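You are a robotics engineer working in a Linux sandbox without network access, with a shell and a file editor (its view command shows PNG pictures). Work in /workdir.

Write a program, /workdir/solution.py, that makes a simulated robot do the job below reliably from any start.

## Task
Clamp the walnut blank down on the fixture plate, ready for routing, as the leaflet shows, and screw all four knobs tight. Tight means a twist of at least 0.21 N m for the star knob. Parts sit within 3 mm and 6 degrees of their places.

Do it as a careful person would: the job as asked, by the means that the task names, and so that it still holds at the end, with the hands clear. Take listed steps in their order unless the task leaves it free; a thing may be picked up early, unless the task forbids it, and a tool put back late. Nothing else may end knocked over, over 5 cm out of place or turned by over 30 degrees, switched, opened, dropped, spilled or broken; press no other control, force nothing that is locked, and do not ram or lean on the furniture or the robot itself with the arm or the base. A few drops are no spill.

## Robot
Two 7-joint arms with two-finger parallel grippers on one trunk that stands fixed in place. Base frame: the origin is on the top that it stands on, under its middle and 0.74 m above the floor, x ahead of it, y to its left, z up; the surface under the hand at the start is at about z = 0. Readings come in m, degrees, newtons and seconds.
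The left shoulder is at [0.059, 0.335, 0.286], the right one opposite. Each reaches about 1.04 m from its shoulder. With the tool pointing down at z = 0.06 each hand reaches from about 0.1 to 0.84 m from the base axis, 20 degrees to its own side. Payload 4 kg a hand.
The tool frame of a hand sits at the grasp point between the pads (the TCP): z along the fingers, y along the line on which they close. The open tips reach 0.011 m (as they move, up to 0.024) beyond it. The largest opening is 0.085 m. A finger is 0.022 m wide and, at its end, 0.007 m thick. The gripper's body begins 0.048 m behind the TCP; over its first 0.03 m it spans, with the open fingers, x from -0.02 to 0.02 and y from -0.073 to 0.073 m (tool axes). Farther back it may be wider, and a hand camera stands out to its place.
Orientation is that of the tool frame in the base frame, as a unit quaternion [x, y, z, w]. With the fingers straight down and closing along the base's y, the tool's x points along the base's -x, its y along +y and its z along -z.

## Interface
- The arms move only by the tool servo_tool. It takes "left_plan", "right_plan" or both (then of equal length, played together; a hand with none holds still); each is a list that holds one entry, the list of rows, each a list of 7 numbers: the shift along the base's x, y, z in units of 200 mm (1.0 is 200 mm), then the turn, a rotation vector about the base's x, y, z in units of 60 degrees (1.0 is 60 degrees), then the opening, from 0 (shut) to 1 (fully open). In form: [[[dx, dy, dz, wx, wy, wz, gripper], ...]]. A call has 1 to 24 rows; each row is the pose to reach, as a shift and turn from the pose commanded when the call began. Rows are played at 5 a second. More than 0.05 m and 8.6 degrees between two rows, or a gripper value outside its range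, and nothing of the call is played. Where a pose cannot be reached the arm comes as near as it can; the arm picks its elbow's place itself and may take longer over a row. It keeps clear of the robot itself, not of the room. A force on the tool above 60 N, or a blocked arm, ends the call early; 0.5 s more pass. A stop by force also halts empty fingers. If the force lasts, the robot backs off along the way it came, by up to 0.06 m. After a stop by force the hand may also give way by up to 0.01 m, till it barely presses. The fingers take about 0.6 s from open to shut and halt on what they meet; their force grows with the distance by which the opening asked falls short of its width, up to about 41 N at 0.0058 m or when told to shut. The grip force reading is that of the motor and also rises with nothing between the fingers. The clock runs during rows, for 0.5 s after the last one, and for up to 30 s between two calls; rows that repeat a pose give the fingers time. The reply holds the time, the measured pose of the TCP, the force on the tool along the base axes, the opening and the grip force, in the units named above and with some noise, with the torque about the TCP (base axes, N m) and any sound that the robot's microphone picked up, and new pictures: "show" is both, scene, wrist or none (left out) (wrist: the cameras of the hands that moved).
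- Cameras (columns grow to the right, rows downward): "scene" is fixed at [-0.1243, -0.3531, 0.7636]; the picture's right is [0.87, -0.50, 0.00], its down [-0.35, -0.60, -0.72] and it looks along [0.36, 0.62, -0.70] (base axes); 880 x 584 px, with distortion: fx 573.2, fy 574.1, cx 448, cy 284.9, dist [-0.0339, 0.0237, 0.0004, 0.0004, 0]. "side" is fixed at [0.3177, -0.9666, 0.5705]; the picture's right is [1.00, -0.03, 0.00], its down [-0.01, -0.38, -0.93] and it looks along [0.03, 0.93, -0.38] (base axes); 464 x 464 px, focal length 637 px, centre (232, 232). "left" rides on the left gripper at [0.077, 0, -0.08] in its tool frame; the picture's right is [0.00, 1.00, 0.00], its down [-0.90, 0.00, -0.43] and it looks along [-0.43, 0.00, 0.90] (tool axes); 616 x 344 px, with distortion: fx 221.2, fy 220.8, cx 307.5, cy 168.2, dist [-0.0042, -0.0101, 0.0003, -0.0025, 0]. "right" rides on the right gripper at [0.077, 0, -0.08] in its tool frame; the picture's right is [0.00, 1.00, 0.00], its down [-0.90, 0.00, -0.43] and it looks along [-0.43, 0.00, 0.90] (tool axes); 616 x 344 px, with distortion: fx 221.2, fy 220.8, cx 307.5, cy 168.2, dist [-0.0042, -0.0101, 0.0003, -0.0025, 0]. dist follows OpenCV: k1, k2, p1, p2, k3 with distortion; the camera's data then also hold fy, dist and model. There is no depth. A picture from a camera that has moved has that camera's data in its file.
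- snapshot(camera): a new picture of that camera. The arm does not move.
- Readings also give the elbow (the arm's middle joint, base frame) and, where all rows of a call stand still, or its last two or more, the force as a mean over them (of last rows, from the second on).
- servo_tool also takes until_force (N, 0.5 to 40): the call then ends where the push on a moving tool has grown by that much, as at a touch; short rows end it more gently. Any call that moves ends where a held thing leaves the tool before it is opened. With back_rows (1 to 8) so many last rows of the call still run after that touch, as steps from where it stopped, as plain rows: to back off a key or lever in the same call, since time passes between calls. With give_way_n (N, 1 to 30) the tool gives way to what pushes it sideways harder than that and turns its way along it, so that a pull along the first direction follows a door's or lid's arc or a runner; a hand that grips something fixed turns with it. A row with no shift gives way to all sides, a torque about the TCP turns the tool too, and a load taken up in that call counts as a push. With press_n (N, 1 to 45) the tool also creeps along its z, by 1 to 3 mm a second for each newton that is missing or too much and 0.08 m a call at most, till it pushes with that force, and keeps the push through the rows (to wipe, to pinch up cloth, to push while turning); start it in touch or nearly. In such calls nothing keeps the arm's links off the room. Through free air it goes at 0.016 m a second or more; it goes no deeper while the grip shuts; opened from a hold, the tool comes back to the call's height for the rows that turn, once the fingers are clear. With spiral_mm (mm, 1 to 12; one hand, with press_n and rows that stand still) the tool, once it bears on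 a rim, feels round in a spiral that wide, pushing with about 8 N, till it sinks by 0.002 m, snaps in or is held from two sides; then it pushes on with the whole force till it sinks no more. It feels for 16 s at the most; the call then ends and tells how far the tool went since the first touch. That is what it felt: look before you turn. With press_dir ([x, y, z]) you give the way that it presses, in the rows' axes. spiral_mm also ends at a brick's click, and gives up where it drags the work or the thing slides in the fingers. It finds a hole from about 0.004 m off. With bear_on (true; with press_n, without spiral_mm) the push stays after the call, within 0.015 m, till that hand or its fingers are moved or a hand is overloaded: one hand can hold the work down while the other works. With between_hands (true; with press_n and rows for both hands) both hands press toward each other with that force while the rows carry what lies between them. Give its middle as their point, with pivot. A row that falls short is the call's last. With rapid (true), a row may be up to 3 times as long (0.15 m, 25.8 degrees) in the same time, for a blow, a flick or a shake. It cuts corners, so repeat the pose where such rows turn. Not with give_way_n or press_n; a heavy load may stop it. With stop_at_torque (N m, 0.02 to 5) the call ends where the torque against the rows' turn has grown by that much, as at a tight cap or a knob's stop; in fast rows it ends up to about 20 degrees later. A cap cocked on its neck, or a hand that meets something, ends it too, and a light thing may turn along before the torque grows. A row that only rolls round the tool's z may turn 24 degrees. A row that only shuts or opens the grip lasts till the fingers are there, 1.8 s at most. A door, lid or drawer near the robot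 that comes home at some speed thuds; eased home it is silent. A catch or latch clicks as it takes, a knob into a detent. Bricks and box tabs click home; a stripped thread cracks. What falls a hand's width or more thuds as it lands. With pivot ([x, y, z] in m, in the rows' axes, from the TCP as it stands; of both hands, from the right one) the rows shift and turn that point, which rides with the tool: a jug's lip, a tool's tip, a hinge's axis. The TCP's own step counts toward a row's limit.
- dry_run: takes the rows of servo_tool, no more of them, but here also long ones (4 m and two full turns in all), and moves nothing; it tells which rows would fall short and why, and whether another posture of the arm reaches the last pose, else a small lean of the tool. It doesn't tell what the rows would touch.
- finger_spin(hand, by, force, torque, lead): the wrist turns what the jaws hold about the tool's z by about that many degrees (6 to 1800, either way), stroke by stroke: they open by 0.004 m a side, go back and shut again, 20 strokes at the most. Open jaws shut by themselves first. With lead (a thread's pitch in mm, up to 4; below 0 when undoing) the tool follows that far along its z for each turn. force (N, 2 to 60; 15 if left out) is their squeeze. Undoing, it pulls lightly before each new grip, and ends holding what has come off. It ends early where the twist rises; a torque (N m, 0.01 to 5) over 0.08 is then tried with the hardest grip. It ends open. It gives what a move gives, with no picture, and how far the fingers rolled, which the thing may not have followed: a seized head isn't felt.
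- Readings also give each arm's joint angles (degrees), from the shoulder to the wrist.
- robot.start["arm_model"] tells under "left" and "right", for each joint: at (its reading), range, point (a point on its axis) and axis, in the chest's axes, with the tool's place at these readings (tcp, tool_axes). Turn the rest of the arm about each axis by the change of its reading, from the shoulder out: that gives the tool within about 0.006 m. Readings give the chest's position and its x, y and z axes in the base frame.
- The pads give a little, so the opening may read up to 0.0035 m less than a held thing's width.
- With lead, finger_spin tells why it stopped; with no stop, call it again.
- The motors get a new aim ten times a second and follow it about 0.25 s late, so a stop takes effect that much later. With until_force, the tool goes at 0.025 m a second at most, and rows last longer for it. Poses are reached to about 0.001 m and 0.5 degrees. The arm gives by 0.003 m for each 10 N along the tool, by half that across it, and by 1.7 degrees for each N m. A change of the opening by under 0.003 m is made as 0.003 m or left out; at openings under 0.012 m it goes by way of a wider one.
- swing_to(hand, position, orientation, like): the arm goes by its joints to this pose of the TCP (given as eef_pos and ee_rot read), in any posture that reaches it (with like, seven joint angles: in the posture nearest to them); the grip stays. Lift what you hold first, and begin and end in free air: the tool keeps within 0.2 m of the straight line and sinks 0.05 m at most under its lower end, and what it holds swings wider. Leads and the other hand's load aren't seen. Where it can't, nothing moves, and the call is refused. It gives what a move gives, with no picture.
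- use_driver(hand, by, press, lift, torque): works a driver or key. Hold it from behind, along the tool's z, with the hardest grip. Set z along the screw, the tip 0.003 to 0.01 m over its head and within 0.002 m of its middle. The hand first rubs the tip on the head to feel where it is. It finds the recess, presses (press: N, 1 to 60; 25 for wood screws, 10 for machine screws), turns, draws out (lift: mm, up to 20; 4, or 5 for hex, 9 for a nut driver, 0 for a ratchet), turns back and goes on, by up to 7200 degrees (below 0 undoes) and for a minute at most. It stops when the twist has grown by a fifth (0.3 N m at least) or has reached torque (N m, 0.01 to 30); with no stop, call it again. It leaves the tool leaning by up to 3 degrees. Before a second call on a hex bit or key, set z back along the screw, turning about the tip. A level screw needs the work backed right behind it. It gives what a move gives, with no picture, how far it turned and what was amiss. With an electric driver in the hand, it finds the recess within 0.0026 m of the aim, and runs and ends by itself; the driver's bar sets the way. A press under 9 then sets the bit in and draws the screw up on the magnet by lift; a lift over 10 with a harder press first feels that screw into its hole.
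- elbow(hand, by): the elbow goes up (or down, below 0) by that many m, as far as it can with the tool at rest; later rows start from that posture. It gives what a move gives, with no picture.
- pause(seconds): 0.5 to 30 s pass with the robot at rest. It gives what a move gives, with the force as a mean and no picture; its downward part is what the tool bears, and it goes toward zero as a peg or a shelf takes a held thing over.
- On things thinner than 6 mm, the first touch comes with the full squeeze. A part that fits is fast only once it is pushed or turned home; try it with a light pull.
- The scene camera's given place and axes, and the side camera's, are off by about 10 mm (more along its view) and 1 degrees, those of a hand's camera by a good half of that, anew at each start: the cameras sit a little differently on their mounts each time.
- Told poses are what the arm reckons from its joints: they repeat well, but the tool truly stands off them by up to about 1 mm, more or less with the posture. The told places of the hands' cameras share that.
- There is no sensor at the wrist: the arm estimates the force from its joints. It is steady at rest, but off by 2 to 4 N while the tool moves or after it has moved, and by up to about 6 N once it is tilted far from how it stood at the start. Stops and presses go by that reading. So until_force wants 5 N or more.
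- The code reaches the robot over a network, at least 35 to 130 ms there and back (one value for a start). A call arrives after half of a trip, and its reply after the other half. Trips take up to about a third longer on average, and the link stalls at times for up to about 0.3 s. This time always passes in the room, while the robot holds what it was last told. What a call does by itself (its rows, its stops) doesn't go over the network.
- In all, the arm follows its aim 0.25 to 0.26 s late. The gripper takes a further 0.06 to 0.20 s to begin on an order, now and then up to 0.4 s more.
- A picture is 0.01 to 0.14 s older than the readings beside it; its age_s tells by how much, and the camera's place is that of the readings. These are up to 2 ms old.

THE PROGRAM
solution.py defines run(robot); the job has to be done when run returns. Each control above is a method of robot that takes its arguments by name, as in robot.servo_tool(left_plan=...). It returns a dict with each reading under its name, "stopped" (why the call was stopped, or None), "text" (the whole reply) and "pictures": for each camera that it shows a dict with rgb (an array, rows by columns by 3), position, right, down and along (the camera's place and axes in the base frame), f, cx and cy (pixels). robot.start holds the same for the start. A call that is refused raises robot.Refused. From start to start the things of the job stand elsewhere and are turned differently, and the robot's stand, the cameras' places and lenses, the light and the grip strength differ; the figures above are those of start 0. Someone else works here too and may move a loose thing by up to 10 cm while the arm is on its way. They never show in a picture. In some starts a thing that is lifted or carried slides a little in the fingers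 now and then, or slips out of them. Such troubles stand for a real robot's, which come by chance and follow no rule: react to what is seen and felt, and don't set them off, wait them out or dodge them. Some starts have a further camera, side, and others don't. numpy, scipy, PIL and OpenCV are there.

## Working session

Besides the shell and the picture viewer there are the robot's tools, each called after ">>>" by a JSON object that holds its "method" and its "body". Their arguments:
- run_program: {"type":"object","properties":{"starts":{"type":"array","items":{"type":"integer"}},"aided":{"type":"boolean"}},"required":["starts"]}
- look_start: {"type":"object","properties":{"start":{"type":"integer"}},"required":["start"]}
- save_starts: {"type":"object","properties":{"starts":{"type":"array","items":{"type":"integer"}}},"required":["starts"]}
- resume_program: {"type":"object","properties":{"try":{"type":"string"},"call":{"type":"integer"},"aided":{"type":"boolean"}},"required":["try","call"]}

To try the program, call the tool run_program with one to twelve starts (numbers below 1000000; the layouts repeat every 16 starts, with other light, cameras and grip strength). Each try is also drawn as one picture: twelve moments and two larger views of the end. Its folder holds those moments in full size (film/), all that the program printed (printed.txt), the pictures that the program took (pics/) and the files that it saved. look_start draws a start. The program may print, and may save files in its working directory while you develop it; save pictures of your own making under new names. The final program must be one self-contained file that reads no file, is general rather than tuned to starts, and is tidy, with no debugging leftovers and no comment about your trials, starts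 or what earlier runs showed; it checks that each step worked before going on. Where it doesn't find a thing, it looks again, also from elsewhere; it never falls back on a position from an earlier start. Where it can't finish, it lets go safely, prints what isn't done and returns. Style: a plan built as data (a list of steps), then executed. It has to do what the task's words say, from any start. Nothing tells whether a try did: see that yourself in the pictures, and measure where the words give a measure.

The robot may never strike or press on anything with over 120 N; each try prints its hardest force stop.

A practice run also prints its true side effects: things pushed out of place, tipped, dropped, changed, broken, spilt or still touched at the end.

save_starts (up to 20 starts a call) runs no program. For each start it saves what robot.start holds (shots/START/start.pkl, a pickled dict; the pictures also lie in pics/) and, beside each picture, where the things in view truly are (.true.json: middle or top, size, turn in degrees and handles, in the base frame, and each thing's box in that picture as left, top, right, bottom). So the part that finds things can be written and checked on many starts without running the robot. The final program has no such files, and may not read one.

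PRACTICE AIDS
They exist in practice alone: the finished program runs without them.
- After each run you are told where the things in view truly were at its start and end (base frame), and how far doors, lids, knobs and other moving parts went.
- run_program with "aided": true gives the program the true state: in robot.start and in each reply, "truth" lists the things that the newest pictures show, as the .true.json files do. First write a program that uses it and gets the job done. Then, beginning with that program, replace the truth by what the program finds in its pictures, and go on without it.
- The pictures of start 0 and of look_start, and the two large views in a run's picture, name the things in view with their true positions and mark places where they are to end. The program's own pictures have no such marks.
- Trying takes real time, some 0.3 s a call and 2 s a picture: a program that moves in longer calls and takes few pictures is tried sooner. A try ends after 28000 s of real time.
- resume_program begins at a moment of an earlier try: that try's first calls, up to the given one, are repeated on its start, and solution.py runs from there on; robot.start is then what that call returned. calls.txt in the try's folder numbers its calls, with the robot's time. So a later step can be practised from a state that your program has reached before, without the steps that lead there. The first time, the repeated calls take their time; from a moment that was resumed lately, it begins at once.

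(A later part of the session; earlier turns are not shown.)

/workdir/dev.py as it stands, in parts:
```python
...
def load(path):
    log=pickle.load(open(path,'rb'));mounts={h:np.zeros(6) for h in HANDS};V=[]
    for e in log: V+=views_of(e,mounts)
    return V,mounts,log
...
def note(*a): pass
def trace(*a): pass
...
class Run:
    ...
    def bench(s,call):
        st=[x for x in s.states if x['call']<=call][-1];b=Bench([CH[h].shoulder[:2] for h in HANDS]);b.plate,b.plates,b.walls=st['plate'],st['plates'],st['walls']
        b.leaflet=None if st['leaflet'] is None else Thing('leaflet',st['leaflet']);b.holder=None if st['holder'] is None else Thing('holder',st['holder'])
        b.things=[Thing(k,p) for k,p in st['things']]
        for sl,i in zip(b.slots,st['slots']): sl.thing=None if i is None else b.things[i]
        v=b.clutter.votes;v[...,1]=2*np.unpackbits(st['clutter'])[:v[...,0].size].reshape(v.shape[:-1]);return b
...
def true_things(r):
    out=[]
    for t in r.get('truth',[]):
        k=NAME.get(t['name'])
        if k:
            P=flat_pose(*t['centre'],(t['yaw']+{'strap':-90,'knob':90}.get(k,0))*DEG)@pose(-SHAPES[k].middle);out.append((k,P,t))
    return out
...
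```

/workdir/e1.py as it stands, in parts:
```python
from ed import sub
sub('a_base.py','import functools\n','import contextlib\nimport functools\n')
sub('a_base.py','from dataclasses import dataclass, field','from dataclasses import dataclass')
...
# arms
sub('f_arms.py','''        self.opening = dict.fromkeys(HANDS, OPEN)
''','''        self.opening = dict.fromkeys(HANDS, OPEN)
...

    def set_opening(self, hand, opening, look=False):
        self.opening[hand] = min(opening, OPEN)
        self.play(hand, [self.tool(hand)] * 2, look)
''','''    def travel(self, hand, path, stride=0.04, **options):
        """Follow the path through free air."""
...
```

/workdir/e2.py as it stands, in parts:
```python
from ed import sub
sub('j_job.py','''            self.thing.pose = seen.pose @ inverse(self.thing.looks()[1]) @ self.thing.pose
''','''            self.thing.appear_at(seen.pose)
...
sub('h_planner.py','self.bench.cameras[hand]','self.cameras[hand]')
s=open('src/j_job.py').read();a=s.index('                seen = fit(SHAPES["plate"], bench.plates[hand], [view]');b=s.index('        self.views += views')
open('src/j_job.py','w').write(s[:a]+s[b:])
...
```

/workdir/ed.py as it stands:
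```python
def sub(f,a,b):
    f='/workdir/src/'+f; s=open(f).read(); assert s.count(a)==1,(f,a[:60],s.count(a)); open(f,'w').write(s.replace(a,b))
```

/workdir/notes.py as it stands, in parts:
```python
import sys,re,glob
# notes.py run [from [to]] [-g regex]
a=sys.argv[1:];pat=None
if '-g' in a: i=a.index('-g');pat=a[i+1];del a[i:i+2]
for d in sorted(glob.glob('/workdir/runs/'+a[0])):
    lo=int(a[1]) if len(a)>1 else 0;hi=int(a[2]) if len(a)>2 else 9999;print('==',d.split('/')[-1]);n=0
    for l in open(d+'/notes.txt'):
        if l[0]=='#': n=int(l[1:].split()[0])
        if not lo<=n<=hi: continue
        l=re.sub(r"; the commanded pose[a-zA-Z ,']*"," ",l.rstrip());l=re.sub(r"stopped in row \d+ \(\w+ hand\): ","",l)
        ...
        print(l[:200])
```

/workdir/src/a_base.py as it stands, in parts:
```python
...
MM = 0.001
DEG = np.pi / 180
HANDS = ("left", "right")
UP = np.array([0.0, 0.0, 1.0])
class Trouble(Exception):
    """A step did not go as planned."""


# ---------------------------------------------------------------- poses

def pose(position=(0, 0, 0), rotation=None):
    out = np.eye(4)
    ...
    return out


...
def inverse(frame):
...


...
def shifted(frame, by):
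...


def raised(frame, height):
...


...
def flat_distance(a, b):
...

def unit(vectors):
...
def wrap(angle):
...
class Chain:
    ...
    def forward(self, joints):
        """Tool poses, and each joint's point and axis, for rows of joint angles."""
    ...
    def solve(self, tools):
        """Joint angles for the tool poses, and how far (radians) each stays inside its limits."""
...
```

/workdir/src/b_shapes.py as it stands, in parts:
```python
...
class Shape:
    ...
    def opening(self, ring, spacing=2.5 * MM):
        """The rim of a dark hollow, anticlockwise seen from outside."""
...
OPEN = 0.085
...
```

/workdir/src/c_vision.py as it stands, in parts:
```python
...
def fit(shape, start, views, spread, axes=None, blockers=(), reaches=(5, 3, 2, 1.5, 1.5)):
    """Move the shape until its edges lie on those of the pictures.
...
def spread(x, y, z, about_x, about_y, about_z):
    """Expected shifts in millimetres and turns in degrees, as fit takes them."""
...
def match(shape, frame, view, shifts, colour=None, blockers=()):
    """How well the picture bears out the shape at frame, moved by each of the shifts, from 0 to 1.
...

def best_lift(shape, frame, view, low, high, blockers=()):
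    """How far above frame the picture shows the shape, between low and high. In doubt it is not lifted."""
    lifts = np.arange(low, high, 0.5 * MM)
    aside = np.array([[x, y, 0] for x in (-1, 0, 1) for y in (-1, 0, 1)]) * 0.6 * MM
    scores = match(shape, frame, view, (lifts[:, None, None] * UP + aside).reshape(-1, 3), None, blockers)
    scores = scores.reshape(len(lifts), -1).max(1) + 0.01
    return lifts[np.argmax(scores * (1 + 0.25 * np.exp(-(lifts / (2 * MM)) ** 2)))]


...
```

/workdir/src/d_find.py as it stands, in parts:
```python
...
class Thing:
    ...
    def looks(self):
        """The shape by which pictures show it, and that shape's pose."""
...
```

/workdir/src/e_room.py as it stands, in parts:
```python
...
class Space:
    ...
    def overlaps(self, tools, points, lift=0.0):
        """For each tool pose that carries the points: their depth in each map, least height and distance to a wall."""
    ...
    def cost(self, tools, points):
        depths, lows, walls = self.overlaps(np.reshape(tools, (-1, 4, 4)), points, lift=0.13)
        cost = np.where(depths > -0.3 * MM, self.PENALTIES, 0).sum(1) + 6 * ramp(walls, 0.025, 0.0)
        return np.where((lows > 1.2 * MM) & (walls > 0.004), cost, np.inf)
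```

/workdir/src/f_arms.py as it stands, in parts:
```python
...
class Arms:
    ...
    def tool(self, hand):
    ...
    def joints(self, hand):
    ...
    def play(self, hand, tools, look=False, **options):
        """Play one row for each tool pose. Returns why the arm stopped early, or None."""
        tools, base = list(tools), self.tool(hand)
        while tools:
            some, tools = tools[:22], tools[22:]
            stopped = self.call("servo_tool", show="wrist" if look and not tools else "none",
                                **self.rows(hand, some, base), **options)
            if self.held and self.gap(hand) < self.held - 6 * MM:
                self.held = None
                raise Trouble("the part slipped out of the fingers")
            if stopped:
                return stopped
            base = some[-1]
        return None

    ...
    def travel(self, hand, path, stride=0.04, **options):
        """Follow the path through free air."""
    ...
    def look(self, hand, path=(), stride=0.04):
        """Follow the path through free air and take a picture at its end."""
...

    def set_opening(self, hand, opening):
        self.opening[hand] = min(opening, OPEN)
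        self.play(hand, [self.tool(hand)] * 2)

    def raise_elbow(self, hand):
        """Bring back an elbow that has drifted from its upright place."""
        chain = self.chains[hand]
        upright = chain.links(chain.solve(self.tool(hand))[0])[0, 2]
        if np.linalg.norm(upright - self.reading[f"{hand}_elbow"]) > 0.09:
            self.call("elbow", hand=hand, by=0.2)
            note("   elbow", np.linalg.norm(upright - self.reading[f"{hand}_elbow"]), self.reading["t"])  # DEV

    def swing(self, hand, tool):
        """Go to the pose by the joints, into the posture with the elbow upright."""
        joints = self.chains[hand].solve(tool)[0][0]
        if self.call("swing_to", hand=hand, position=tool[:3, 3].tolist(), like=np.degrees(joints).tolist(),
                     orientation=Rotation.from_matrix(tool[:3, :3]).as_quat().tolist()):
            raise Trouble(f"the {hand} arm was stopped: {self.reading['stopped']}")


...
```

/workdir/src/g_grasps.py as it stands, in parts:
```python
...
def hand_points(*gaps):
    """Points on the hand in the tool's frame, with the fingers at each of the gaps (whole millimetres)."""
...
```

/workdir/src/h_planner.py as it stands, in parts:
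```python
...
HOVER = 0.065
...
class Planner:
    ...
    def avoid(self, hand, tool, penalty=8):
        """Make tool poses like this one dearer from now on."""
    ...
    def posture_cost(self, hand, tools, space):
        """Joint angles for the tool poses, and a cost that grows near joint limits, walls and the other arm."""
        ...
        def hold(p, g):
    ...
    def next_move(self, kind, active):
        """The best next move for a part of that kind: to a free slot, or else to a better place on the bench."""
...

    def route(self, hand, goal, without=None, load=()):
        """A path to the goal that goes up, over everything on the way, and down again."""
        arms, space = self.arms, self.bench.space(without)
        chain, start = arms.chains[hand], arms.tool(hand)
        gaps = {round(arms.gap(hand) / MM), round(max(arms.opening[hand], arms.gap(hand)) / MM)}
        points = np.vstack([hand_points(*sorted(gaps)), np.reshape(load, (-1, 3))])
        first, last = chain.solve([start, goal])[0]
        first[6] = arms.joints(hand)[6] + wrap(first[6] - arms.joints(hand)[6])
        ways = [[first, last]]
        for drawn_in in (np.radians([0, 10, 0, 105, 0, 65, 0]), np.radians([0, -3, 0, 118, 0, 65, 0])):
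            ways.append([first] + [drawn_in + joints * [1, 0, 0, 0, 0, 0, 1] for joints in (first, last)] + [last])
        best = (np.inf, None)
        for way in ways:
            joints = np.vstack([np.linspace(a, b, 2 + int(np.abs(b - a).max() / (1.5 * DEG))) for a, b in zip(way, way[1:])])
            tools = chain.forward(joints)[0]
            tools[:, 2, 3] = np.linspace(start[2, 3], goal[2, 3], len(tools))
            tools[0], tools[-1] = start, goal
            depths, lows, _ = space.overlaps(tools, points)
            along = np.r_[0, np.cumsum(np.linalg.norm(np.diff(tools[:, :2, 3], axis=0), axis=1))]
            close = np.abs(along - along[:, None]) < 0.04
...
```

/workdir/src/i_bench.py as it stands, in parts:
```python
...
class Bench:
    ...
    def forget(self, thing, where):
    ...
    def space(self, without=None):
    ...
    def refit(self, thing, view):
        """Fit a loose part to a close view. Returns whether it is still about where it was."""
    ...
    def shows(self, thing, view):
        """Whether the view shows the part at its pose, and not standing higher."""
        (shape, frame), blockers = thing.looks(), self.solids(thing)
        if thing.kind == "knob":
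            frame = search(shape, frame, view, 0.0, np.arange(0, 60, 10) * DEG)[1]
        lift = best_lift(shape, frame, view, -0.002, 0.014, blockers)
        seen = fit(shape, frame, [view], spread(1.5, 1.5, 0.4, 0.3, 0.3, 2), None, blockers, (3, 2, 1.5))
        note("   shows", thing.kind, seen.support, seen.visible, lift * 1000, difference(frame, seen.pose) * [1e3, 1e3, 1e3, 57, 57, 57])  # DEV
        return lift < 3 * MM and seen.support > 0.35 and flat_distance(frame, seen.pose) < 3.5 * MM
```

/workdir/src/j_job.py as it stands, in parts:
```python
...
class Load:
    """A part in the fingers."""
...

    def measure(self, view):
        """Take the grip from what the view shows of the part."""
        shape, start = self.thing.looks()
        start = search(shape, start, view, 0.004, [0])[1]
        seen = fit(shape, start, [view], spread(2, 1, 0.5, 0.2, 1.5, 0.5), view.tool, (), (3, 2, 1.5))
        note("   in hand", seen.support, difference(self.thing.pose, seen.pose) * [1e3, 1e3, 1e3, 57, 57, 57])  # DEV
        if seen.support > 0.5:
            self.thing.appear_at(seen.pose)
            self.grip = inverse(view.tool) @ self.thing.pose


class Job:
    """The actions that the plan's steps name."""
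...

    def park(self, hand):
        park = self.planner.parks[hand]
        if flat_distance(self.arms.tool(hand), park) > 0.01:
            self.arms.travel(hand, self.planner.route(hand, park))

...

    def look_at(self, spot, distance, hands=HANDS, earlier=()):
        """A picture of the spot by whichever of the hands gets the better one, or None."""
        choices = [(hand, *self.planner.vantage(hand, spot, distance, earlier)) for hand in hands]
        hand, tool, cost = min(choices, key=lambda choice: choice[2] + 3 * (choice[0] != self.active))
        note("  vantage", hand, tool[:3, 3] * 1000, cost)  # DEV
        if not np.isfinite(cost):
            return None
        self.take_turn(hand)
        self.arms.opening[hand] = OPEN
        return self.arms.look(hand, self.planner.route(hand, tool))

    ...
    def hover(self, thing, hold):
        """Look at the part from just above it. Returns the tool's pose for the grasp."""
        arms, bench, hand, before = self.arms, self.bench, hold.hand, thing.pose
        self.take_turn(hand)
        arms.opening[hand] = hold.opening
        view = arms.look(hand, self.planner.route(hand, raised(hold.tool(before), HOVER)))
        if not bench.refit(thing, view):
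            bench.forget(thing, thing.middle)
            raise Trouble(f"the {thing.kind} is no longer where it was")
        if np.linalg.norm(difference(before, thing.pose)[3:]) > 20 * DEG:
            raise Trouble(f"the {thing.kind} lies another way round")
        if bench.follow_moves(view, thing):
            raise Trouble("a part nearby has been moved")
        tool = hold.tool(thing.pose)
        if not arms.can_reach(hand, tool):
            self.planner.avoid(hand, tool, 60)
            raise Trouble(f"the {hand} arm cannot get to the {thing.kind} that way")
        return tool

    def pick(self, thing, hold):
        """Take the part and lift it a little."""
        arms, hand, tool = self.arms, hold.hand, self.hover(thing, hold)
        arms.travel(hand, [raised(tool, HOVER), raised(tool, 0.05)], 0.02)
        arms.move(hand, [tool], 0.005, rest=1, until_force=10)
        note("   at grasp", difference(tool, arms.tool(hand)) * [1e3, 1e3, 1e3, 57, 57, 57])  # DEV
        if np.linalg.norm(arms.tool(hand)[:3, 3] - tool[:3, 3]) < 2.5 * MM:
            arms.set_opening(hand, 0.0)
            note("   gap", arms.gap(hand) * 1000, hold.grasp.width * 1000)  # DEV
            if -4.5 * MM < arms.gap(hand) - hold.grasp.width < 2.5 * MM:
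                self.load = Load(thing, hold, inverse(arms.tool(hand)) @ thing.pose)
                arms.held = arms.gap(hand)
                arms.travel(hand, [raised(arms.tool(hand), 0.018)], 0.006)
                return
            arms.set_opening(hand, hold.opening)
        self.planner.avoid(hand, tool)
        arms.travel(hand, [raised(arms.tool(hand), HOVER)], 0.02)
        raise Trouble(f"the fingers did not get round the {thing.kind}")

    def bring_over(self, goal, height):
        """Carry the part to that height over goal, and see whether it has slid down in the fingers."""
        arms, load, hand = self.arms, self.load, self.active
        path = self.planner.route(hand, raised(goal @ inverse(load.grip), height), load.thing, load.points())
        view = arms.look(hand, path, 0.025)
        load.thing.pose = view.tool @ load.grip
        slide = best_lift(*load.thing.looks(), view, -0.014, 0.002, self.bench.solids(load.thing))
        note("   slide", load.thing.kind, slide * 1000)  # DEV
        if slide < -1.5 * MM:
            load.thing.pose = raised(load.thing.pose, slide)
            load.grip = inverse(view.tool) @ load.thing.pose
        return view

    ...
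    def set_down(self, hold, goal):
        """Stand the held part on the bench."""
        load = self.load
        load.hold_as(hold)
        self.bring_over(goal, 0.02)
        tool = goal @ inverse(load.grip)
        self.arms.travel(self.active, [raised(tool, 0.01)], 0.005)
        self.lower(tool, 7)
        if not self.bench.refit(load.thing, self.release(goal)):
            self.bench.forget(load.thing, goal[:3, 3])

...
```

```bash
cd /workdir && python3 notes.py '016_start104' 105 215 | cut -c1-170
```

```text
== 016_start104
#105 settle [0.41 -0.22 -0.02]
#106 settle [0.31 -0.02 0.08]
#107 down [0.13 0.12 0.09 -0.11 -0.18 -0.07] None
#109 shows block 0.85 0.82 0.0 [-0.45 -0.02 -0.33 0.01 -0.01 -0.22]
#109 STEP fit block 4 of 4 292.0
#109 move block right [365.56 134.87 15.81] -> [-80. 45. 17.] cost 7.6 lean [0] 40.0 50.0
#111 refit block 0.03 [6.32 -1.21 0.02] -4.2
#111 TROUBLE the block is no longer where it was
#112 elbow 0.02 303.3
#113 move block right [364.86 223.53 15.23] -> [-80. 45. 17.] cost 1.5 lean [0] 40.0 50.0
#114 refit block 0.77 [-1.69 -0.4 -0.42] -0.2
#116 at grasp [0.19 0.31 0.01 0.13 0.07 0.1]
#117 gap 40.0 40.0
#119 slide block -0.5
#119 aim 0.89 [-0.27 -0.97 0.18]
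#121 settle [-0.34 0.34 -0.18]
#122 settle [-0.54 0.24 -0.28]
#123 settle [0.66 -0.66 0.42]
#124 down [-1.04 0.17 1.27 -0.03 -0.1 0.04] None
#126 shows block 0.79 0.82 0.0 [-0.29 -0.02 -0.5 -0.14 -0.04 -0.29]
#126 STEP fit strap 1 of 4 331.2
#126 move strap left [94.16 -123.52 4.74] -> [48. 45. 43.] cost 8.0 lean [0] 24.0 34.0
#129 refit strap 0.79 [0.15 -0.65 -0.12] 0.7
#129 neighbour gone strap [206.23 -180.09 4.83] None
#131 at grasp [-0.61 -0.41 0.7 0.13 0.21 0.03]
#132 gap 24.1 24.0
#134 slide strap 0.5
#134 aim 0.69 [-0.57 0.26 0.06]
#136 settle [-0.47 -0.49 0.11]
#137 settle [0.53 0.31 0.01]
#138 settle [-0.77 0.41 -0.19]
#139 down [-1.07 0.09 1.19 0.08 -0.18 0.04] None
#141 shows strap 0.89 0.93 0.5 [0.81 0.09 -0.03 -0.03 -0.22 -0.5]
#141 STEP fit strap 2 of 4 366.9
#141 move strap left [206.23 -180.09 4.83] -> [-48. -45. 43.] cost 9.6 lean [0] 24.0 34.0
#142 refit strap 0.87 [-0.28 -0.27 -1.23] -0.4
#144 at grasp [-0.34 0.16 0.66 0.04 -0.37 0.43]
#145 gap 24.1 24.0
#147 slide strap 0.0
#147 aim 0.87 [-0.01 -0.86 -0.11]
#149 down [0.21 -0. 1.06 -0.03 0.48 0.04] None
#151 shows strap 0.86 0.86 0.0 [1.2 -0.22 -0.79 0. -0.14 -0.1]
#151 STEP fit strap 3 of 4 387.6
#151 move strap right [497.24 -259.31 6.06] -> [-48. 45. 43.] cost 10.5 lean [0] 24.0 34.0
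#153 elbow 0.06 394.7
#154 refit strap 0.88 [0.47 0.93 -0.66] 0.2
#156 at grasp [-0.03 0.05 0.48 0.11 -0.01 -0.04]
#157 gap 24.1 24.0
#160 slide strap 0.0
#160 aim 0.72 [0.46 0.64 0.16]
#161 TROUBLE servo_tool was refused: row 1 steps farther than a row can; nothing moved
#162 slide strap 0.0
#170 down [-161.07 180.95 -81.98 2.83 0.29 82.15] None
#172 refit strap 0.04 [-2.3 6.78 0.02] -172.1
#173 elbow 0.23 426.4
#175 elbow 0.28 429.5
#177 elbow 0.28 431.8
#179 elbow 0.28 434.1
#181 elbow 0.28 436.4
#183 elbow 0.28 438.7
#185 elbow 0.28 441.0
#187 elbow 0.11 447.7
#193 TROUBLE a strap is not in sight
#197 elbow 0.06 486.4
#206 elbow 0.04 520.0
#208 TROUBLE a strap is not in sight
```

```bash
cd /workdir && python3 notes.py '016_start1[01][07]' -g 'TROUBLE| move |neighbour' | cut -c1-150; python3 notes.py '016_start99' -g 'TROUBLE|neighbour' | cut -c1-150
```

```text
== 016_start107
#25 move pin right [211.72 233.42 30.61] -> [0. 84. 10.] cost 0.1 lean [0] 12.0 22.0
#35 move pin right [211.88 285.42 30.69] -> [0. -84. 10.] cost 1.9 lean [0] 12.0 22.0
#47 move blank right [322.33 154.47 9.73] -> [0. 0. 24.] cost 2.3 lean [0] 56.0 66.0
#57 move block right [335.22 244.27 16.77] -> [80. 45. 17.] cost 0.8 lean [0] 40.0 50.0
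#68 move block right [210.99 334. 17.77] -> [80. -45. 17.] cost 1.9 lean [0] 40.0 50.0
#82 move block left [305.27 382.13 17.67] -> [-80. -45. 17.] cost 5.6 lean [15] 40.0 50.0
#96 move block right [93.35 206.04 17.19] -> [-80. 45. 17.] cost 9.0 lean [15] 40.0 50.0
#110 move strap left [266.86 -237.12 6.71] -> [48. 45. 43.] cost 4.5 lean [0] 24.0 34.0
#125 move strap right [389.69 -347.02 6.55] -> [-48. -45. 43.] cost 7.9 lean [15] 24.0 34.0
#138 move strap right [86.82 84.87 5.54] -> [48. -45. 43.] cost 7.7 lean [0] 24.0 34.0
#151 move strap left [96.46 -228.35 4.49] -> [-48. 45. 43.] cost 21.7 lean [30] 24.0 34.0
#152 TROUBLE the left arm has no clear way
#152 move strap left [96.46 -228.35 4.49] -> [-48. 45. 43.] cost 20.5 lean [30] 24.0 34.0
#164 move knob left [162.17 -149.18 13.15] -> [48. 45. 55.] cost 0.1 lean [0] 30.0 40.0
== 016_start110
#25 move pin left [258.98 737.34 29.53] -> [0. 84. 10.] cost 3.5 lean [0] 12.0 22.0
#39 move pin left [258.92 685.34 29.57] -> [0. -84. 10.] cost 2.7 lean [15] 12.0 22.0
#52 move blank left [394.57 603.81 9.79] -> [0. 0. 24.] cost 4.9 lean [15] 56.0 66.0
#65 move block left [317.5 726.33 16.83] -> [80. 45. 17.] cost 0.9 lean [0] 40.0 50.0
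#76 move block left [343.54 804.04 15.68] -> [80. -45. 17.] cost 1.4 lean [0] 40.0 50.0
#90 move block left [217.32 594.47 16.06] -> [-80. 45. 17.] cost 4.0 lean [15] 40.0 50.0
#100 move block left [63.52 655.57 16.71] -> [-80. -45. 17.] cost 5.9 lean [15] 40.0 50.0
#115 move strap left [543.92 178.14 5.74] -> [48. 45. 43.] cost 2.9 lean [0] 24.0 34.0
#127 move strap left [82.3 149.98 6.64] -> [-48. -45. 43.] cost 9.2 lean [15] 24.0 34.0
#138 move strap left [117.5 239.78 6.75] -> [-48. 45. 43.] cost 12.9 lean [30] 24.0 34.0
#151 move strap right [170.86 385.94 5.34] -> [258.5 73. 0.] cost 32.9 lean [15] 24.0 34.0
#152 TROUBLE the right arm has no clear way
#152 move strap right [170.86 385.94 5.34] -> [258.5 73. 0.] cost 31.0 lean [15] 24.0 34.0
#152 TROUBLE the right arm has no clear way
#152 move strap right [170.86 385.94 5.34] -> [260.4 77.6 0.] cost 31.3 lean [0] 24.0 34.0
#152 TROUBLE the right arm has no clear way
#152 move strap right [170.86 385.94 5.34] -> [258.5 73. 0.] cost 31.8 lean [0] 24.0 34.0
#152 TROUBLE the right arm has no clear way
#152 move strap right [170.86 385.94 5.34] -> [260.4 77.6 0.] cost 33.5 lean [30] 24.0 34.0
#152 TROUBLE the right arm has no clear way
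#152 move strap right [170.86 385.94 5.34] -> [258.5 73. 0.] cost 34.0 lean [15] 24.0 34.0
#152 TROUBLE the right arm has no clear way
#152 move strap right [170.86 385.94 5.34] -> [258.5 73. 0.] cost 34.1 lean [15] 24.0 34.0
#152 TROUBLE the right arm has no clear way
#152 move strap right [170.86 385.94 5.34] -> [260.4 68.4 0.] cost 34.7 lean [30] 24.0 34.0
#152 TROUBLE the right arm has no clear way
#152 move strap right [170.86 385.94 5.34] -> [258.5 73. 0.] cost 35.5 lean [45] 24.0 34.0
#163 move strap left [264.46 73.28 4.39] -> [48. -45. 43.] cost 10.3 lean [15] 24.0 34.0
#178 move knob left [460.4 192.34 13.45] -> [48. 45. 55.] cost 1.0 lean [0] 30.0 40.0
== 016_start99
#124 TROUBLE the fingers did not get round the strap
#136 TROUBLE the strap is no longer where it was
```

```bash
cd /workdir && cat > tr.py <<'E'
import pickle,sys,glob,numpy as np
np.set_printoptions(precision=0,suppress=True,linewidth=200)
s,t,_=pickle.load(open(glob.glob('runs/'+sys.argv[1])[0]+'/trace.pkl','rb'))
for k in range(int(sys.argv[2]),int(sys.argv[3])+1):
    r=t[k-1];a=r['arguments'];h=a.get('hand') or ('left' if 'left_plan' in a else 'right')
    x=[l for l in r['text'].split('\n') if not any(l.startswith(p) for p in('t:','left_','right_','chest','truth'))and 'allow a turn' not in l]
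    print(k,r['t'],r['control'][:5],h[0],len(a[h+'_plan'][0]) if h+'_plan' in a else '',np.array(r[h+'_eef_pos'])*1000,np.array(r[h+'_joint angles']),round(r[h+'_finger_gap']*1000,1),np.array(r[h+'_ft_force']),' '.join(x)[:int(sys.argv[4]) if len(sys.argv)>4 else 200])
E
python3 tr.py 016_start104 151 176 330
```

```text
151 387.6 servo l 5 [242. -76. 128.] [ 78.  31.  18. 103. -12.  48. -54.] 34.1 [ 2. -0. -0.] 
152 393.2 servo l 20 [240. 545. 330.] [ 11.  -9.  54. 107.   8.  78. -10.] 34.1 [ 2. -1. -1.] 
153 394.7 elbow r  [ 156. -592.  330.] [ 59.   8. 139. 107.  -5.  78.  12.] 49.7 [ 0.  1. -2.] right hand out of reach, approached as far as the arm can: row 1
154 399.7 servo r 18 [ 484. -269.   92.] [ 165.  -36.  150.  109.   26.   42. -176.] 33.5 [ 2.  0. -1.] 
155 400.8 servo r 1 [ 484. -268.   76.] [ 166.  -37.  152.  109.   26.   41. -175.] 33.5 [ 1.  0. -1.] 
156 403.8 servo r 12 [ 484. -268.   26.] [ 171.  -42.  159.  111.   27.   32. -176.] 33.5 [-0.  0. -1.] 
157 405.0 servo r 2 [ 484. -268.   27.] [ 171.  -42.  159.  111.   27.   32. -176.] 24.1 [-1.  1. -2.] 
158 406.4 servo r 4 [ 484. -268.   45.] [ 170.  -40.  157.  110.   26.   35. -176.] 24.1 [ 0.  0. -3.] 
159 411.3 servo r 22 [366. -46. 112.] [ 175.  -66.   91.  110.   68.   81. -147.] 24.1 [ 2. -1. -2.] right hand out of reach, approached as far as the arm can: row 20 (row 20: joint 1 at its end (1 is at the shoulder); short by 0.016 m and 6.0 degrees)
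160 412.1 servo r 4 [366. -46. 111.] [ 175.  -66.   91.  110.   68.   81. -146.] 24.1 [ 2. -1. -2.] right hand out of reach, approached as far as the arm can: row 1 (row 1: joint 1 at its end (1 is at the shoulder); short by 0.018 m and 7.0 degrees)
161 412.9 servo r 22 [366. -45. 112.] [ 176.  -66.   91.  110.   68.   81. -146.] 24.1 [ 1. -2. -3.] right hand out of reach, approached as far as the arm can: row 1 (row 1: joint 1 at its end (1 is at the shoulder); short by 0.004 m and 2.0 degrees)
162 414.1 servo r 15 [366. -43. 112.] [ 175.  -65.   92.  110.   67.   79. -144.] 24.1 [ 1. -2. -3.] right hand out of reach, approached as far as the arm can: row 1 (row 1: joint 1 at its end (1 is at the shoulder); short by 0.021 m and 6.0 degrees)
163 414.9 servo r 22 [367. -43. 112.] [ 175.  -67.   90.  110.   68.   82. -145.] 24.1 [-0. -1. -2.] right hand out of reach, approached as far as the arm can: row 1 (row 1: joint 1 at its end (1 is at the shoulder); short by 0.004 m and 1.0 degrees)
164 415.7 servo r 22 [367. -42. 111.] [ 176.  -66.   92.  110.   67.   80. -143.] 24.1 [ 1. -1. -3.] right hand out of reach, approached as far as the arm can: row 1 (row 1: joint 1 at its end (1 is at the shoulder); short by 0.004 m and 1.0 degrees)
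165 416.5 servo r 9 [368. -41. 111.] [ 175.  -64.   93.  110.   66.   78. -142.] 24.1 [ 2.  0. -3.] right hand out of reach, approached as far as the arm can: row 1 (row 1: joint 1 at its end (1 is at the shoulder); short by 0.004 m and 1.0 degrees)
166 417.5 servo r 22 [369. -40. 110.] [ 175.  -64.   93.  109.   66.   78. -141.] 24.1 [ 1. -1. -2.] right hand out of reach, approached as far as the arm can: row 2 (row 2: joint 1 at its end (1 is at the shoulder); short by 0.004 m and 1.0 degrees)
167 418.5 servo r 22 [370. -38. 110.] [ 175.  -62.   96.  110.   65.   74. -139.] 24.1 [ 1. -1. -3.] right hand out of reach, approached as far as the arm can: row 2 (row 2: joint 1 at its end (1 is at the shoulder); short by 0.004 m and 1.0 degrees)
168 419.5 servo r 22 [371. -36. 110.] [ 175.  -62.   96.  110.   65.   74. -139.] 24.1 [ 2. -1. -2.] right hand out of reach, approached as far as the arm can: row 2 (row 2: joint 1 at its end (1 is at the shoulder); short by 0.004 m and 1.0 degrees)
169 420.5 servo r 22 [373. -35. 110.] [ 175.  -62.   96.  109.   65.   74. -138.] 24.1 [ 2. -1. -3.] right hand out of reach, approached as far as the arm can: row 2 (row 2: joint 1 at its end (1 is at the shoulder); short by 0.004 m and 1.0 degrees)
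170 421.5 servo r 18 [375. -33. 110.] [ 175.  -62.   96.  109.   65.   74. -137.] 24.1 [ 0. -1. -2.] right hand out of reach, approached as far as the arm can: row 2 (row 2: joint 1 at its end (1 is at the shoulder); short by 0.004 m and 1.0 degrees)
171 422.9 servo r 2 [375. -33. 110.] [ 175.  -62.   96.  109.   66.   74. -138.] 34.5 [ 0. -2. -1.] 
172 424.5 servo r 5 [375. -33. 164.] [ 174.  -57.   91.  106.   59.   78. -134.] 34.5 [ 2. -0. -2.] 
173 426.4 elbow r  [375. -32. 164.] [ 175.  -46.  104.  105.   49.   66. -125.] 34.5 [ 1. -1.  0.] right hand out of reach, approached as far as the arm can: row 1
174 428.0 servo r 12 [375. -23. 164.] [ 175.  -56.   93.  104.   59.   77. -130.] 84.8 [ 1.  0. -0.] right hand out of reach, approached as far as the arm can: row 1 (row 1: joint 1 at its end (1 is at the shoulder); short by 0.009 m and 4.0 degrees)
175 429.5 elbow r  [375. -24. 164.] [ 175.  -55.   94.  105.   58.   76. -129.] 84.8 [ 1.  0. -1.] right hand out of reach, approached as far as the arm can: row 1
176 430.4 servo r 14 [376. -24. 164.] [ 175.  -55.   94.  104.   58.   76. -129.] 84.8 [ 0.  0. -0.] right hand out of reach, approached as far as the arm can: row 1 (row 1: joint 1 at its end (1 is at the shoulder); short by 0.015 m and 7.0 degrees)
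```

```bash
cd /workdir && python3 - <<'E'
import pickle,glob,numpy as np
for d in ['016_start104','016_start110','016_start107','016_start99']:
    s,t,_=pickle.load(open('runs/'+d+'/trace.pkl','rb'));print(d)
    for h in('left','right'):
        o=[];last=None
        for k,r in enumerate(t[:200]):
            q=r[h+'_joint angles']
            if last is None or abs(q[2]-last[2])>12 or (r['control']=='elbow' and r['arguments']['hand']==h): o.append('%d%s:%.0f/%.0f'%(k+1,'E' if r['control']=='elbow' else '',q[1],q[2]));last=q
        print(' ',h,' '.join(o))
    print([k+1 for k,r in enumerate(t) if 'out of reach' in r['text']][:12])
print(s['arm_model']['left']['range'])
E
```

```text
016_start104
  left 1:8/-34 3:-21/-0 6:16/-30 7:26/-4 8:21/10 9:29/-30 10:40/-56 11E:29/-8 12:0/21 13:-18/3 14:-7/43 128:33/-8 134:33/18 152:-9/54 190:16/-4 192:56/22 193:54/-10 194:15/14 195:8/-3 196:-6/33
  right 1:-21/0 5:-5/30 15:8/-27 16:19/-9 17:24/-49 19E:21/-34 20:38/-47 21E:31/-18 23:-23/2 24:-10/16 26:47/-15 52:71/3 57:25/-9 58:31/-23 71:39/1 110:48/-44 112E:45/-6 113:38/14 114:57/36 119:38/49 127:12/127 153E:8/139 155:-37/152 159:-66/91 173E:-46/104 175E:-55/94 177E:-55/95 179E:-55/95 181E:-55/95 183E:-55/95 185E:-55/94 186:-62/73 187E:-21/114 188:-54/93 189:-49/54 197E:-10/54 198:28/8 200:55/30
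[11, 19, 21, 112, 153, 159, 160, 161, 162, 163, 164, 165]
016_start110
  left 1:5/18 3:-21/1 8:8/26 14:-16/4 15:-12/-21 17:-5/28 32:26/10 40:38/23 45:30/2 58:27/19 68:42/7 101:30/47 107:20/11 116:40/-2 128:20/-18 133:25/2 139:28/-16 144:37/5 152:-5/27 166:31/-14 188:43/-58 190:31/-22 193:-4/7
  right 1:-21/1 5:-5/31 18:12/-26 20:59/-4 21:59/-43 22E:55/-20 23:70/-36 24E:66/-10 25:10/22 26:-13/61 153:34/22 154:50/-0 164:29/59 165:24/120
[22, 24]
016_start107
  left 1:23/73 3:-21/0 6:14/-31 7:25/-6 8:32/7 9:34/-39 10:42/-62 11E:29/-19 12:-0/11 14:-6/39 85:24/20 97:-6/42 112:31/-13 118:32/7 126:-6/38 153:47/7 159:26/-7 176:51/-61 178:38/-28 181:-4/15
  right 1:-21/0 5:-5/30 15:8/-26 16:19/-8 17:14/7 18:23/-28 19:34/-53 20E:26/-26 23:-23/-10 24:-9/6 25:6/-9 26:49/-26 48:46/-9 53:33/-33 58E:29/-2 64:42/-25 69:63/1 74:32/-28 83:8/17 84:-5/33 98:27/-1 104:39/-26 111:-4/15 127:33/-19 139:39/-43 144:29/-12 152:-5/26
[11, 20, 58]
016_start99
  left 1:13/-41 3:-21/-0 6:13/-32 7:23/-9 8:30/7 9:33/-38 10:41/-62 11E:27/-11 12:17/-26 13:12/6 61:36/-26 68:29/-14 72:37/-1 78:-5/27 109:32/-14 130:34/1 135:45/-44 136:55/-61 137E:39/-6 138:30/16 139:37/38 144:42/55 152E:30/12 153:35/-9 158:46/-38 165:8/2 166:-4/16 182:28/-35 188:34/-22 191:52/-64 192:37/-27 195:-4/15
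  right 1:-21/0 5:-5/30 17:8/-26 18:20/-8 19:14/7 20:23/-28 21:33/-52 22E:26/-26 26:-23/-5 29:48/-24 55:-5/25 79:30/-28 85:34/-2 90:52/-27 95:31/-2 103:-7/41 167:29/6 181:-8/46
[11, 22, 137, 152]
[[-175.0, 175.0], [-126.0, 126.0], [-175.0, 175.0], [2.0, 145.0], [-175.0, 175.0], [-117.0, 117.0], [-175.0, 175.0]]
```

```bash
cd /workdir && python3 notes.py '016_start99' 119 140 | cut -c1-170; python3 tr.py 016_start99 120 125;python3 notes.py '016_start104' -g 'TROUBLE' | head -3;  python3 notes.py '016_start104' 70 100 | grep -B7 -A7 'get round' | cut -c1-170
cat > t21.py <<'E'
from dev import *
import sys
# true moves of loose things that were not in the hand
for d in sorted(glob.glob('runs/'+sys.argv[1])):
    s,t,_=pickle.load(open(d+'/trace.pkl','rb'));known=[]
    for k,r in enumerate([s]+t):
        for kind,P,x in true_things(r):
            c=np.array(x['centre'])
            if c[2]<0.02 or kind=='pin' and c[2]<.031:
                if not any(kk==kind and np.linalg.norm(c-cc)<0.004 for kk,cc in known):
                    known.append((kind,c))
                    if k>26: print(d[5:],k,r['t'],kind,c*1000,x['yaw'],x['tilt'])
E
python3 t21.py '016*'
```

```text
== 016_start99
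#119 refit strap 0.92 [1.51 0.83 -0.57] 0.5
#121 at grasp [-1.38 -0.86 0.64 0.09 -0.23 -0.09]
#122 gap 0.0 24.0
#124 TROUBLE the fingers did not get round the strap
#124 move strap left [209.13 -208.39 6.97] -> [-48. -45. 43.] cost 5.7 lean [0] 24.0 34.0
#125 refit strap 0.78 [1.66 -0.3 0.08] -0.1
#127 at grasp [0.33 0.23 0.9 0.04 0.09 -0.06]
#128 gap 24.1 24.0
#130 slide strap 0.0
#130 aim 0.81 [0.08 -0.19 0.07]
#132 down [1.06 -0.06 -0.86 -0.07 -0.06 -0.13] None
#134 shows strap 0.8 0.84 0.0 [-0.69 -0.01 -0.36 0.02 -0.13 0.22]
#134 STEP fit strap 2 of 4 344.3
#134 move strap left [109.9 -165.2 5.06] -> [48. -45. 43.] cost 7.3 lean [0] 24.0 34.0
#136 refit strap 0.13 [-3.41 10.89 0.1] 4.7
#136 TROUBLE the strap is no longer where it was
#137 elbow 0.02 358.4
#138 move strap left [89.52 -103.74 5.43] -> [48. 45. 43.] cost 3.5 lean [0] 24.0 34.0
#139 refit strap 0.92 [-0.31 0.48 -0.55] -0.7
120 317.0 servo l 1 [ 109. -161.   77.] [ 72.  42. -19.  94.  17.  47. -22.] 34.0 [ 1.  1. -1.] 
121 320.0 servo l 12 [ 109. -159.   25.] [ 74.  47. -17.  96.  19.  40. -24.] 34.0 [ 2. -1. -1.] 
122 321.4 servo l 2 [ 109. -159.   25.] [ 74.  47. -17.  96.  19.  40. -24.] 0.0 [ 2. -1. -1.] 
123 322.8 servo l 2 [ 109. -159.   25.] [ 74.  47. -17.  96.  19.  40. -24.] 34.0 [ 2. -1. -1.] 
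124 324.2 servo l 4 [ 108. -160.   91.] [ 72.  40. -19.  94.  16.  49. -22.] 34.0 [0. 0. 0.] 
125 327.5 servo l 6 [ 213. -212.   92.] [ 69.  47. -10.  78.   8.  56. -39.] 34.0 [ 0.  2. -0.] 
== 016_start104
#84 TROUBLE the fingers did not get round the block
#111 TROUBLE the block is no longer where it was
#76 down [-0.7 0.42 1.04 0.31 0.06 0.27] None
#78 shows block 0.83 0.82 0.0 [-0.27 0.44 -0.34 -0.12 0.15 -1.15]
#78 STEP fit block 2 of 4 230.9
#78 move block right [366.89 134.37 16.81] -> [80. -45. 17.] cost 2.7 lean [0] 40.0 50.0
#79 refit block 0.84 [-1.33 0.5 -1.] -0.1
#81 at grasp [0.46 0.88 0.2 -0. -0.29 0.07]
#82 gap 0.0 40.0
#84 TROUBLE the fingers did not get round the block
#84 move block right [137.99 221.45 16.67] -> [80. -45. 17.] cost 4.1 lean [0] 40.0 50.0
#85 refit block 0.79 [-2.14 -0.58 -0.97] -1.4
#87 at grasp [0.09 0.17 0.39 -0.04 0.18 -0.05]
#88 gap 40.0 40.0
#90 slide block -0.5
#90 aim 0.79 [0.56 1. -0.39]
#92 settle [0.27 -0.06 0.61]
016_start104 81 238.6 block [363. 224.  17.] -45.0 0
016_start110 160 420.0 strap [265.  73.  18.] -90.0 0
016_start110 161 421.6 strap [264.  73.   6.] -90.0 0
016_start99 120 317.0 strap [ 105. -149.    6.] -165.0 0
016_start99 121 320.0 strap [  90. -104.    6.] -162.0 0
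```

```bash
cd /workdir && cat >> dev.py <<'E'
class FakeRobot:
    class Refused(Exception): pass
    def __init__(s,start): s.start=start
def job_at(R,call):
    job=Job(FakeRobot(dict(_st,arm_model=R.start['arm_model'])));st=[x for x in R.states if x['call']<=call][-1]
    job.bench=job.planner.bench=R.bench(call);job.planner.parks=st['parks'];job.active=st['active'];job.arms.opening=dict(st['opening']);job.arms.reading=dict(R.trace[call-1]);job.arms.mounts=R.mounts
    return job
E
cat > t22.py <<'E'
from dev import *
for name,call,hand in (('016_start110',152,'right'),('016_start107',152,'left')):
    R=Run(name);job=job_at(R,call);pl=job.planner
    m=pl.next_move('strap',job.active);T=m.take.tool(m.thing.pose);sp=job.bench.space();h=m.take.hand
    print(h,m.cost,T[:3,3],np.degrees(job.arms.chains[h].solve(T)[0]),[pl.posture_cost(h,raised(T,z)[None],sp)[1] for z in (0,.065,.1,.15,.2,.25)])
    pc=pl.posture_cost
    def spy(*a):
        j,c=pc(*a);bad=~np.isfinite(c);print('  n',len(c),'bad',np.flatnonzero(bad)[[0,-1]] if bad.any() else None,a[1][bad][:1,:3,3],np.degrees(j[bad][:1]),'zmax',a[1][:,2,3].max());return j,c
    pl.posture_cost=spy
    try: pl.route(h,raised(T,HOVER))
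    except Trouble as e: print(e)
    print(job.arms.tool(h)[:3,3],np.degrees(job.arms.joints(h)),pl.parks)
E
python3 t22.py
```

```text
right 32.927878835210706 [0.18 0.36 0.03] [[  75.95   60.25    0.     61.61  -12.1    46.54 -136.23]] [array([1.8]), array([1.69]), array([1.59]), array([1.47]), array([1.54]), array([2.06])]
the right arm has no clear way
[ 0.16 -0.59  0.33] [  3.3 -12.4  61.2 107.1  11.2  79.5 -14.8] {'left': array([[ 0.34,  0.94,  0.  ,  0.16],
       [ 0.94, -0.34,  0.  ,  0.59],
       [ 0.  ,  0.  , -1.  ,  0.33],
       [ 0.  ,  0.  ,  0.  ,  1.  ]]), 'right': array([[ 0.34, -0.94,  0.  ,  0.16],
       [-0.94, -0.34,  0.  , -0.59],
       [ 0.  ,  0.  , -1.  ,  0.33],
       [ 0.  ,  0.  ,  0.  ,  1.  ]])}
left 21.658263634948142 [ 0.07 -0.22  0.03] [[105.47  52.68   0.    88.15  41.88  48.42  57.48]] [array([1.47]), array([1.37]), array([1.52]), array([1.53]), array([2.01]), array([2.18])]
the left arm has no clear way
[0.24 0.54 0.33] [ -8.8  -5.9  37.5 106.9   3.7  77.9  -4.9] {'left': array([[ 0.64,  0.77,  0.  ,  0.24],
       [ 0.77, -0.64,  0.  ,  0.54],
       [ 0.  ,  0.  , -1.  ,  0.33],
       [ 0.  ,  0.  ,  0.  ,  1.  ]]), 'right': array([[ 0.34, -0.94,  0.  ,  0.16],
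       [-0.94, -0.34,  0.  , -0.59],
       [ 0.  ,  0.  , -1.  ,  0.33],
       [ 0.  ,  0.  ,  0.  ,  1.  ]])}
```

```bash
cd /workdir && cat > e3.py <<'E'
from ed import sub
sub('a_base.py','''    """A step did not go as planned."""
''','''    """A step did not go as planned."""


class OutOfReach(Trouble):
    """An arm has fallen short of a pose."""
''')
sub('e_room.py','''        return np.where((lows > 1.2 * MM) & (walls > 0.004), cost, np.inf)
''','''        beside_a_column = depths[:, 2] > 0.12
        return np.where((lows > 1.2 * MM) & (walls > 0.004) & ~beside_a_column, cost, np.inf)
''')
s=open('src/f_arms.py').read();a=s.index('    def raise_elbow');b=s.index('    def swing')
open('src/f_arms.py','w').write(s[:a]+'''    def upright(self, hand):
        """The joint angles that give the tool's present pose with the elbow upright."""
        return self.chains[hand].solve(self.tool(hand))[0][0]

'''+s[b:])
sub('f_arms.py','''            if stopped:
                return stopped
            base''','''            if "out of reach" in self.reading["text"]:
                raise OutOfReach(f"the {hand} arm fell short")
            if stopped:
                return stopped
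            base''')
sub('f_arms.py','''    def set_opening(self, hand, opening):
        self.opening[hand] = min(opening, OPEN)
        self.play(hand, [self.tool(hand)] * 2)
''','''    def set_opening(self, hand, opening, look=False):
        self.opening[hand] = min(opening, OPEN)
        self.play(hand, [self.tool(hand)] * 2, look)
''')
s=open('src/h_planner.py').read();a=s.index('    def route');b=s.index('        best = (np.inf, None)')
open('src/h_planner.py','w').write(s[:a]+'''    def moving_points(self, hand, load):
        """Points on the hand and its load, in the tool's frame."""
        gap = self.arms.gap(hand)
        points = hand_points(*sorted({round(gap / MM), round(max(self.arms.opening[hand], gap) / MM)}))
        return np.vstack([points, load.points()]) if load else points

    def rise_to_swing(self, hand, load=None):
        """How far the tool must rise before the arm can swing its elbow upright, or None where there is no room."""
        tools = self.arms.chains[hand].forward(np.linspace(self.arms.joints(hand), self.arms.upright(hand), 40))[0]
        depths, lows, walls = self.bench.space(load and load.thing).overlaps(tools, self.moving_points(hand, load), 0.1)
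        rise = max(depths[:, [3, 6]].max(), -lows.min()) + 0.055
        return max(rise, 0.0) if rise < 0.15 and walls.min() > 0.01 else None

    def route(self, hand, goal, load=None):
        """A path to the goal that goes up, over everything on the way, and down again."""
        arms, space, points = self.arms, self.bench.space(load and load.thing), self.moving_points(hand, load)
        chain, start = arms.chains[hand], arms.tool(hand)
        first, last, out, back = chain.solve([start, goal, shifted(start, 0.09 * X), shifted(goal, 0.09 * X)])[0]
        for joints, like in ((first, arms.joints(hand)), (out, first), (back, last)):
            joints[6] = like[6] + wrap(joints[6] - like[6])
        ways = [[first, last], [first, back, last], [first, out, last], [first, out, back, last]]
        for drawn_in in (np.radians([0, 10, 0, 105, 0, 65, 0]), np.radians([0, -3, 0, 118, 0, 65, 0])):
            ways.append([first] + [drawn_in + joints * [1, 0, 0, 0, 0, 0, 1] for joints in (first, last)] + [last])
'''+s[b:])
sub('c_vision.py','''def best_lift(shape, frame, view, low, high, blockers=()):
    """How far above frame the picture shows the shape, between low and high. In doubt it is not lifted."""
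    lifts = np.arange(low, high, 0.5 * MM)
    aside = np.array([[x, y, 0] for x in (-1, 0, 1) for y in (-1, 0, 1)]) * 0.6 * MM
    scores = match(shape, frame, view, (lifts[:, None, None] * UP + aside).reshape(-1, 3), None, blockers)
    scores = scores.reshape(len(lifts), -1).max(1) + 0.01
    return lifts[np.argmax(scores * (1 + 0.25 * np.exp(-(lifts / (2 * MM)) ** 2)))]
''','''def best_shift(shape, frame, view, along, low, high, blockers=()):
    """How far from frame the picture shows the shape along a direction, between low and high. In doubt it is zero."""
    shifts, across = np.arange(low, high, 0.5 * MM), np.linalg.svd([along])[2][1:]
    aside = np.array(list(itertools.product((-1, 0, 1), repeat=2))) @ across * 0.6 * MM
    scores = match(shape, frame, view, (shifts[:, None, None] * along + aside).reshape(-1, 3), None, blockers)
    scores = scores.reshape(len(shifts), -1).max(1) + 0.01
    return shifts[np.argmax(scores * (1 + 0.25 * np.exp(-(shifts / (2 * MM)) ** 2)))]
''')
sub('i_bench.py','best_lift(shape, frame, view, -0.002','best_shift(shape, frame, view, UP, -0.002')
sub('j_job.py','best_lift(*load.thing.looks(), view, -0.014','best_shift(*load.thing.looks(), view, UP, -0.014')
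s=open('src/j_job.py').read();a=s.index('    def park(');b=s.index('    def look_at(')
open('src/j_job.py','w').write(s[:a]+'''    def straighten(self, hand, beyond=40 * DEG):
        """Swing back an arm whose elbow has drifted from the upright posture that the planner reckons with."""
        arms = self.arms
        if np.abs(arms.joints(hand) - arms.upright(hand))[:3].max() > beyond:
            rise = self.planner.rise_to_swing(hand, self.load)
            note("   straighten", hand, np.degrees(arms.joints(hand)), rise, arms.reading["t"])  # DEV
            if rise is not None:
                with contextlib.suppress(Trouble):
                    arms.travel(hand, [raised(arms.tool(hand), rise)], 0.025)
                with contextlib.suppress(Trouble):
                    arms.swing(hand, arms.tool(hand))
            note("   straightened", np.degrees(arms.joints(hand)), arms.reading["t"])  # DEV

    def go(self, hand, goal, look=True):
        """Take the hand and its load to goal through free air. Returns a picture from there."""
        arms = self.arms
        for tries_left in (2, 1, 0):
            try:
                arms.travel(hand, self.planner.route(hand, goal, self.load), 0.025 if self.load else 0.04, rest=1, look=look)
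                return arms.view(hand) if look else None
            except OutOfReach:
                if not tries_left:
                    self.planner.avoid(hand, goal, 20)
                    raise
                self.straighten(hand, 0.0)

    def park(self, hand):
        if flat_distance(self.arms.tool(hand), self.planner.parks[hand]) > 0.01:
            self.go(hand, self.planner.parks[hand], look=False)
            self.straighten(hand, 25 * DEG)

    def take_turn(self, hand):
        self.park(HANDS[hand == "left"])
        self.active = hand
        self.straighten(hand)

'''+s[b:])
sub('j_job.py','return self.arms.look(hand, self.planner.route(hand, tool))','return self.go(hand, tool)')
sub('j_job.py','view = arms.look(hand, self.planner.route(hand, raised(hold.tool(before), HOVER)))','view = self.go(hand, raised(hold.tool(before), HOVER))')
sub('j_job.py','''        arms, load, hand = self.arms, self.load, self.active
        path = self.planner.route(hand, raised(goal @ inverse(load.grip), height), load.thing, load.points())
        view = arms.look(hand, path, 0.025)
''','''        load = self.load
        view = self.go(self.active, raised(goal @ inverse(load.grip), height))
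''')
sub('j_job.py','''            arms.set_opening(hand, 0.0)
            note("   gap", arms.gap(hand) * 1000, hold.grasp.width * 1000)  # DEV
            if -4.5 * MM < arms.gap(hand) - hold.grasp.width < 2.5 * MM:
                self.load = Load(thing, hold, inverse(arms.tool(hand)) @ thing.pose)
                arms.held = arms.gap(hand)
''','''            arms.set_opening(hand, 0.0, look=True)
            note("   gap", arms.gap(hand) * 1000, hold.grasp.width * 1000)  # DEV
            load = Load(thing, hold, inverse(arms.tool(hand)) @ thing.pose)
            if -4.5 * MM < arms.gap(hand) - hold.grasp.width < 2.5 * MM and load.shown_by(arms.view(hand)):
                self.load, arms.held = load, arms.gap(hand)
''')
sub('j_job.py','''        self.planner.avoid(hand, tool)
        arms.travel(hand, [raised(arms.tool(hand), HOVER)], 0.02)
        raise Trouble(f"the fingers''','''        before, view = thing.pose, arms.look(hand, [raised(arms.tool(hand), HOVER)], 0.02)
        if not self.bench.refit(thing, view):
            self.bench.forget(thing, thing.middle)
            raise Trouble(f"the {thing.kind} was moved")
        if flat_distance(before, thing.pose) < 3 * MM:
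            self.planner.avoid(hand, tool)
        raise Trouble(f"the fingers''')
sub('j_job.py','''    def measure(self, view):''','''    def shown_by(self, view):
        """Whether the view shows the part between the fingers as planned, and not off to one side."""
        shape, frame = Thing(self.thing.kind, view.tool @ self.grip).looks()
        along = unit(np.cross(view.tool[:3, 1], UP))
        off = best_shift(shape, frame, view, along, -shape.radius - 0.008, shape.radius + 0.008)
        seen = fit(shape, shifted(frame, off * along), [view], spread(1.5, 1, 0.5, 0.3, 0.5, 1), view.tool, (), (3, 2, 1.5))  # DEV
        note("   grasp view", self.thing.kind, off * 1000, seen.support, seen.visible)  # DEV
        return True or abs(off) < 4 * MM

    def measure(self, view):''')
E
python3 e3.py; cat > t22.py <<'E'
from dev import *
for name,call,hand in (('016_start110',152,'right'),('016_start107',152,'left')):
    R=Run(name);job=job_at(R,call);pl=job.planner;t0=time.time()
    for k in range(3):
        m=pl.next_move('strap',job.active);T=m.take.tool(m.thing.pose);h=m.take.hand;job.arms.opening[h]=m.take.opening
        try: t1=time.time();p=pl.route(h,raised(T,HOVER));print(h,m.cost,len(p),t1-t0,time.time()-t1);break
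        except Trouble as e: print(e)
for name in ('016_start104','016_start110','016_start107','016_start99'):
    R=Run(name);out=[]
    for k in range(25,min(200,len(R.trace))):
        r=R.trace[k-1]
        for h in HANDS:
            if h in r['pictures'] and abs(r[h+'_joint angles'][2])>40:
                job=job_at(R,k);a=job.arms;T=a.chains[h].forward(np.linspace(a.joints(h),a.upright(h),40))[0]
                x=job.planner.rise_to_swing(h);out.append('%d:%.0f dev%.0f dz%.0f rise%s'%(k,r[h+'_joint angles'][2],np.linalg.norm(T[:,:3,3]-T[0,:3,3],axis=1).max()*1000,(T[:,2,3]-T[0,2,3]).min()*1000,x and round(x*1000)))
    print(name,out[:8])
E
python3 t22.py
```

```text
the right arm has no clear way
the right arm has no clear way
the right arm has no clear way
the left arm has no clear way
left 22.52352241564919 84 0.9153769016265869 0.26375627517700195
016_start104 ['111:-55 dev38 dz-25 rise34', '119:49 dev28 dz-14 rise58', '126:52 dev26 dz-16 rise37', '154:150 dev263 dz0 rise0.0', '160:91 dev280 dz-0 rise30', '162:92 dev279 dz-0 rise30', '172:91 dev245 dz-0 rise0.0', '174:93 dev250 dz-0 rise0.0']
016_start110 ['102:49 dev18 dz-10 rise22']
016_start107 ['139:-43 dev22 dz-13 rise67']
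016_start99 ['136:-61 dev52 dz-30 rise30', '144:55 dev35 dz-21 rise59', '151:57 dev34 dz-22 rise40']
```

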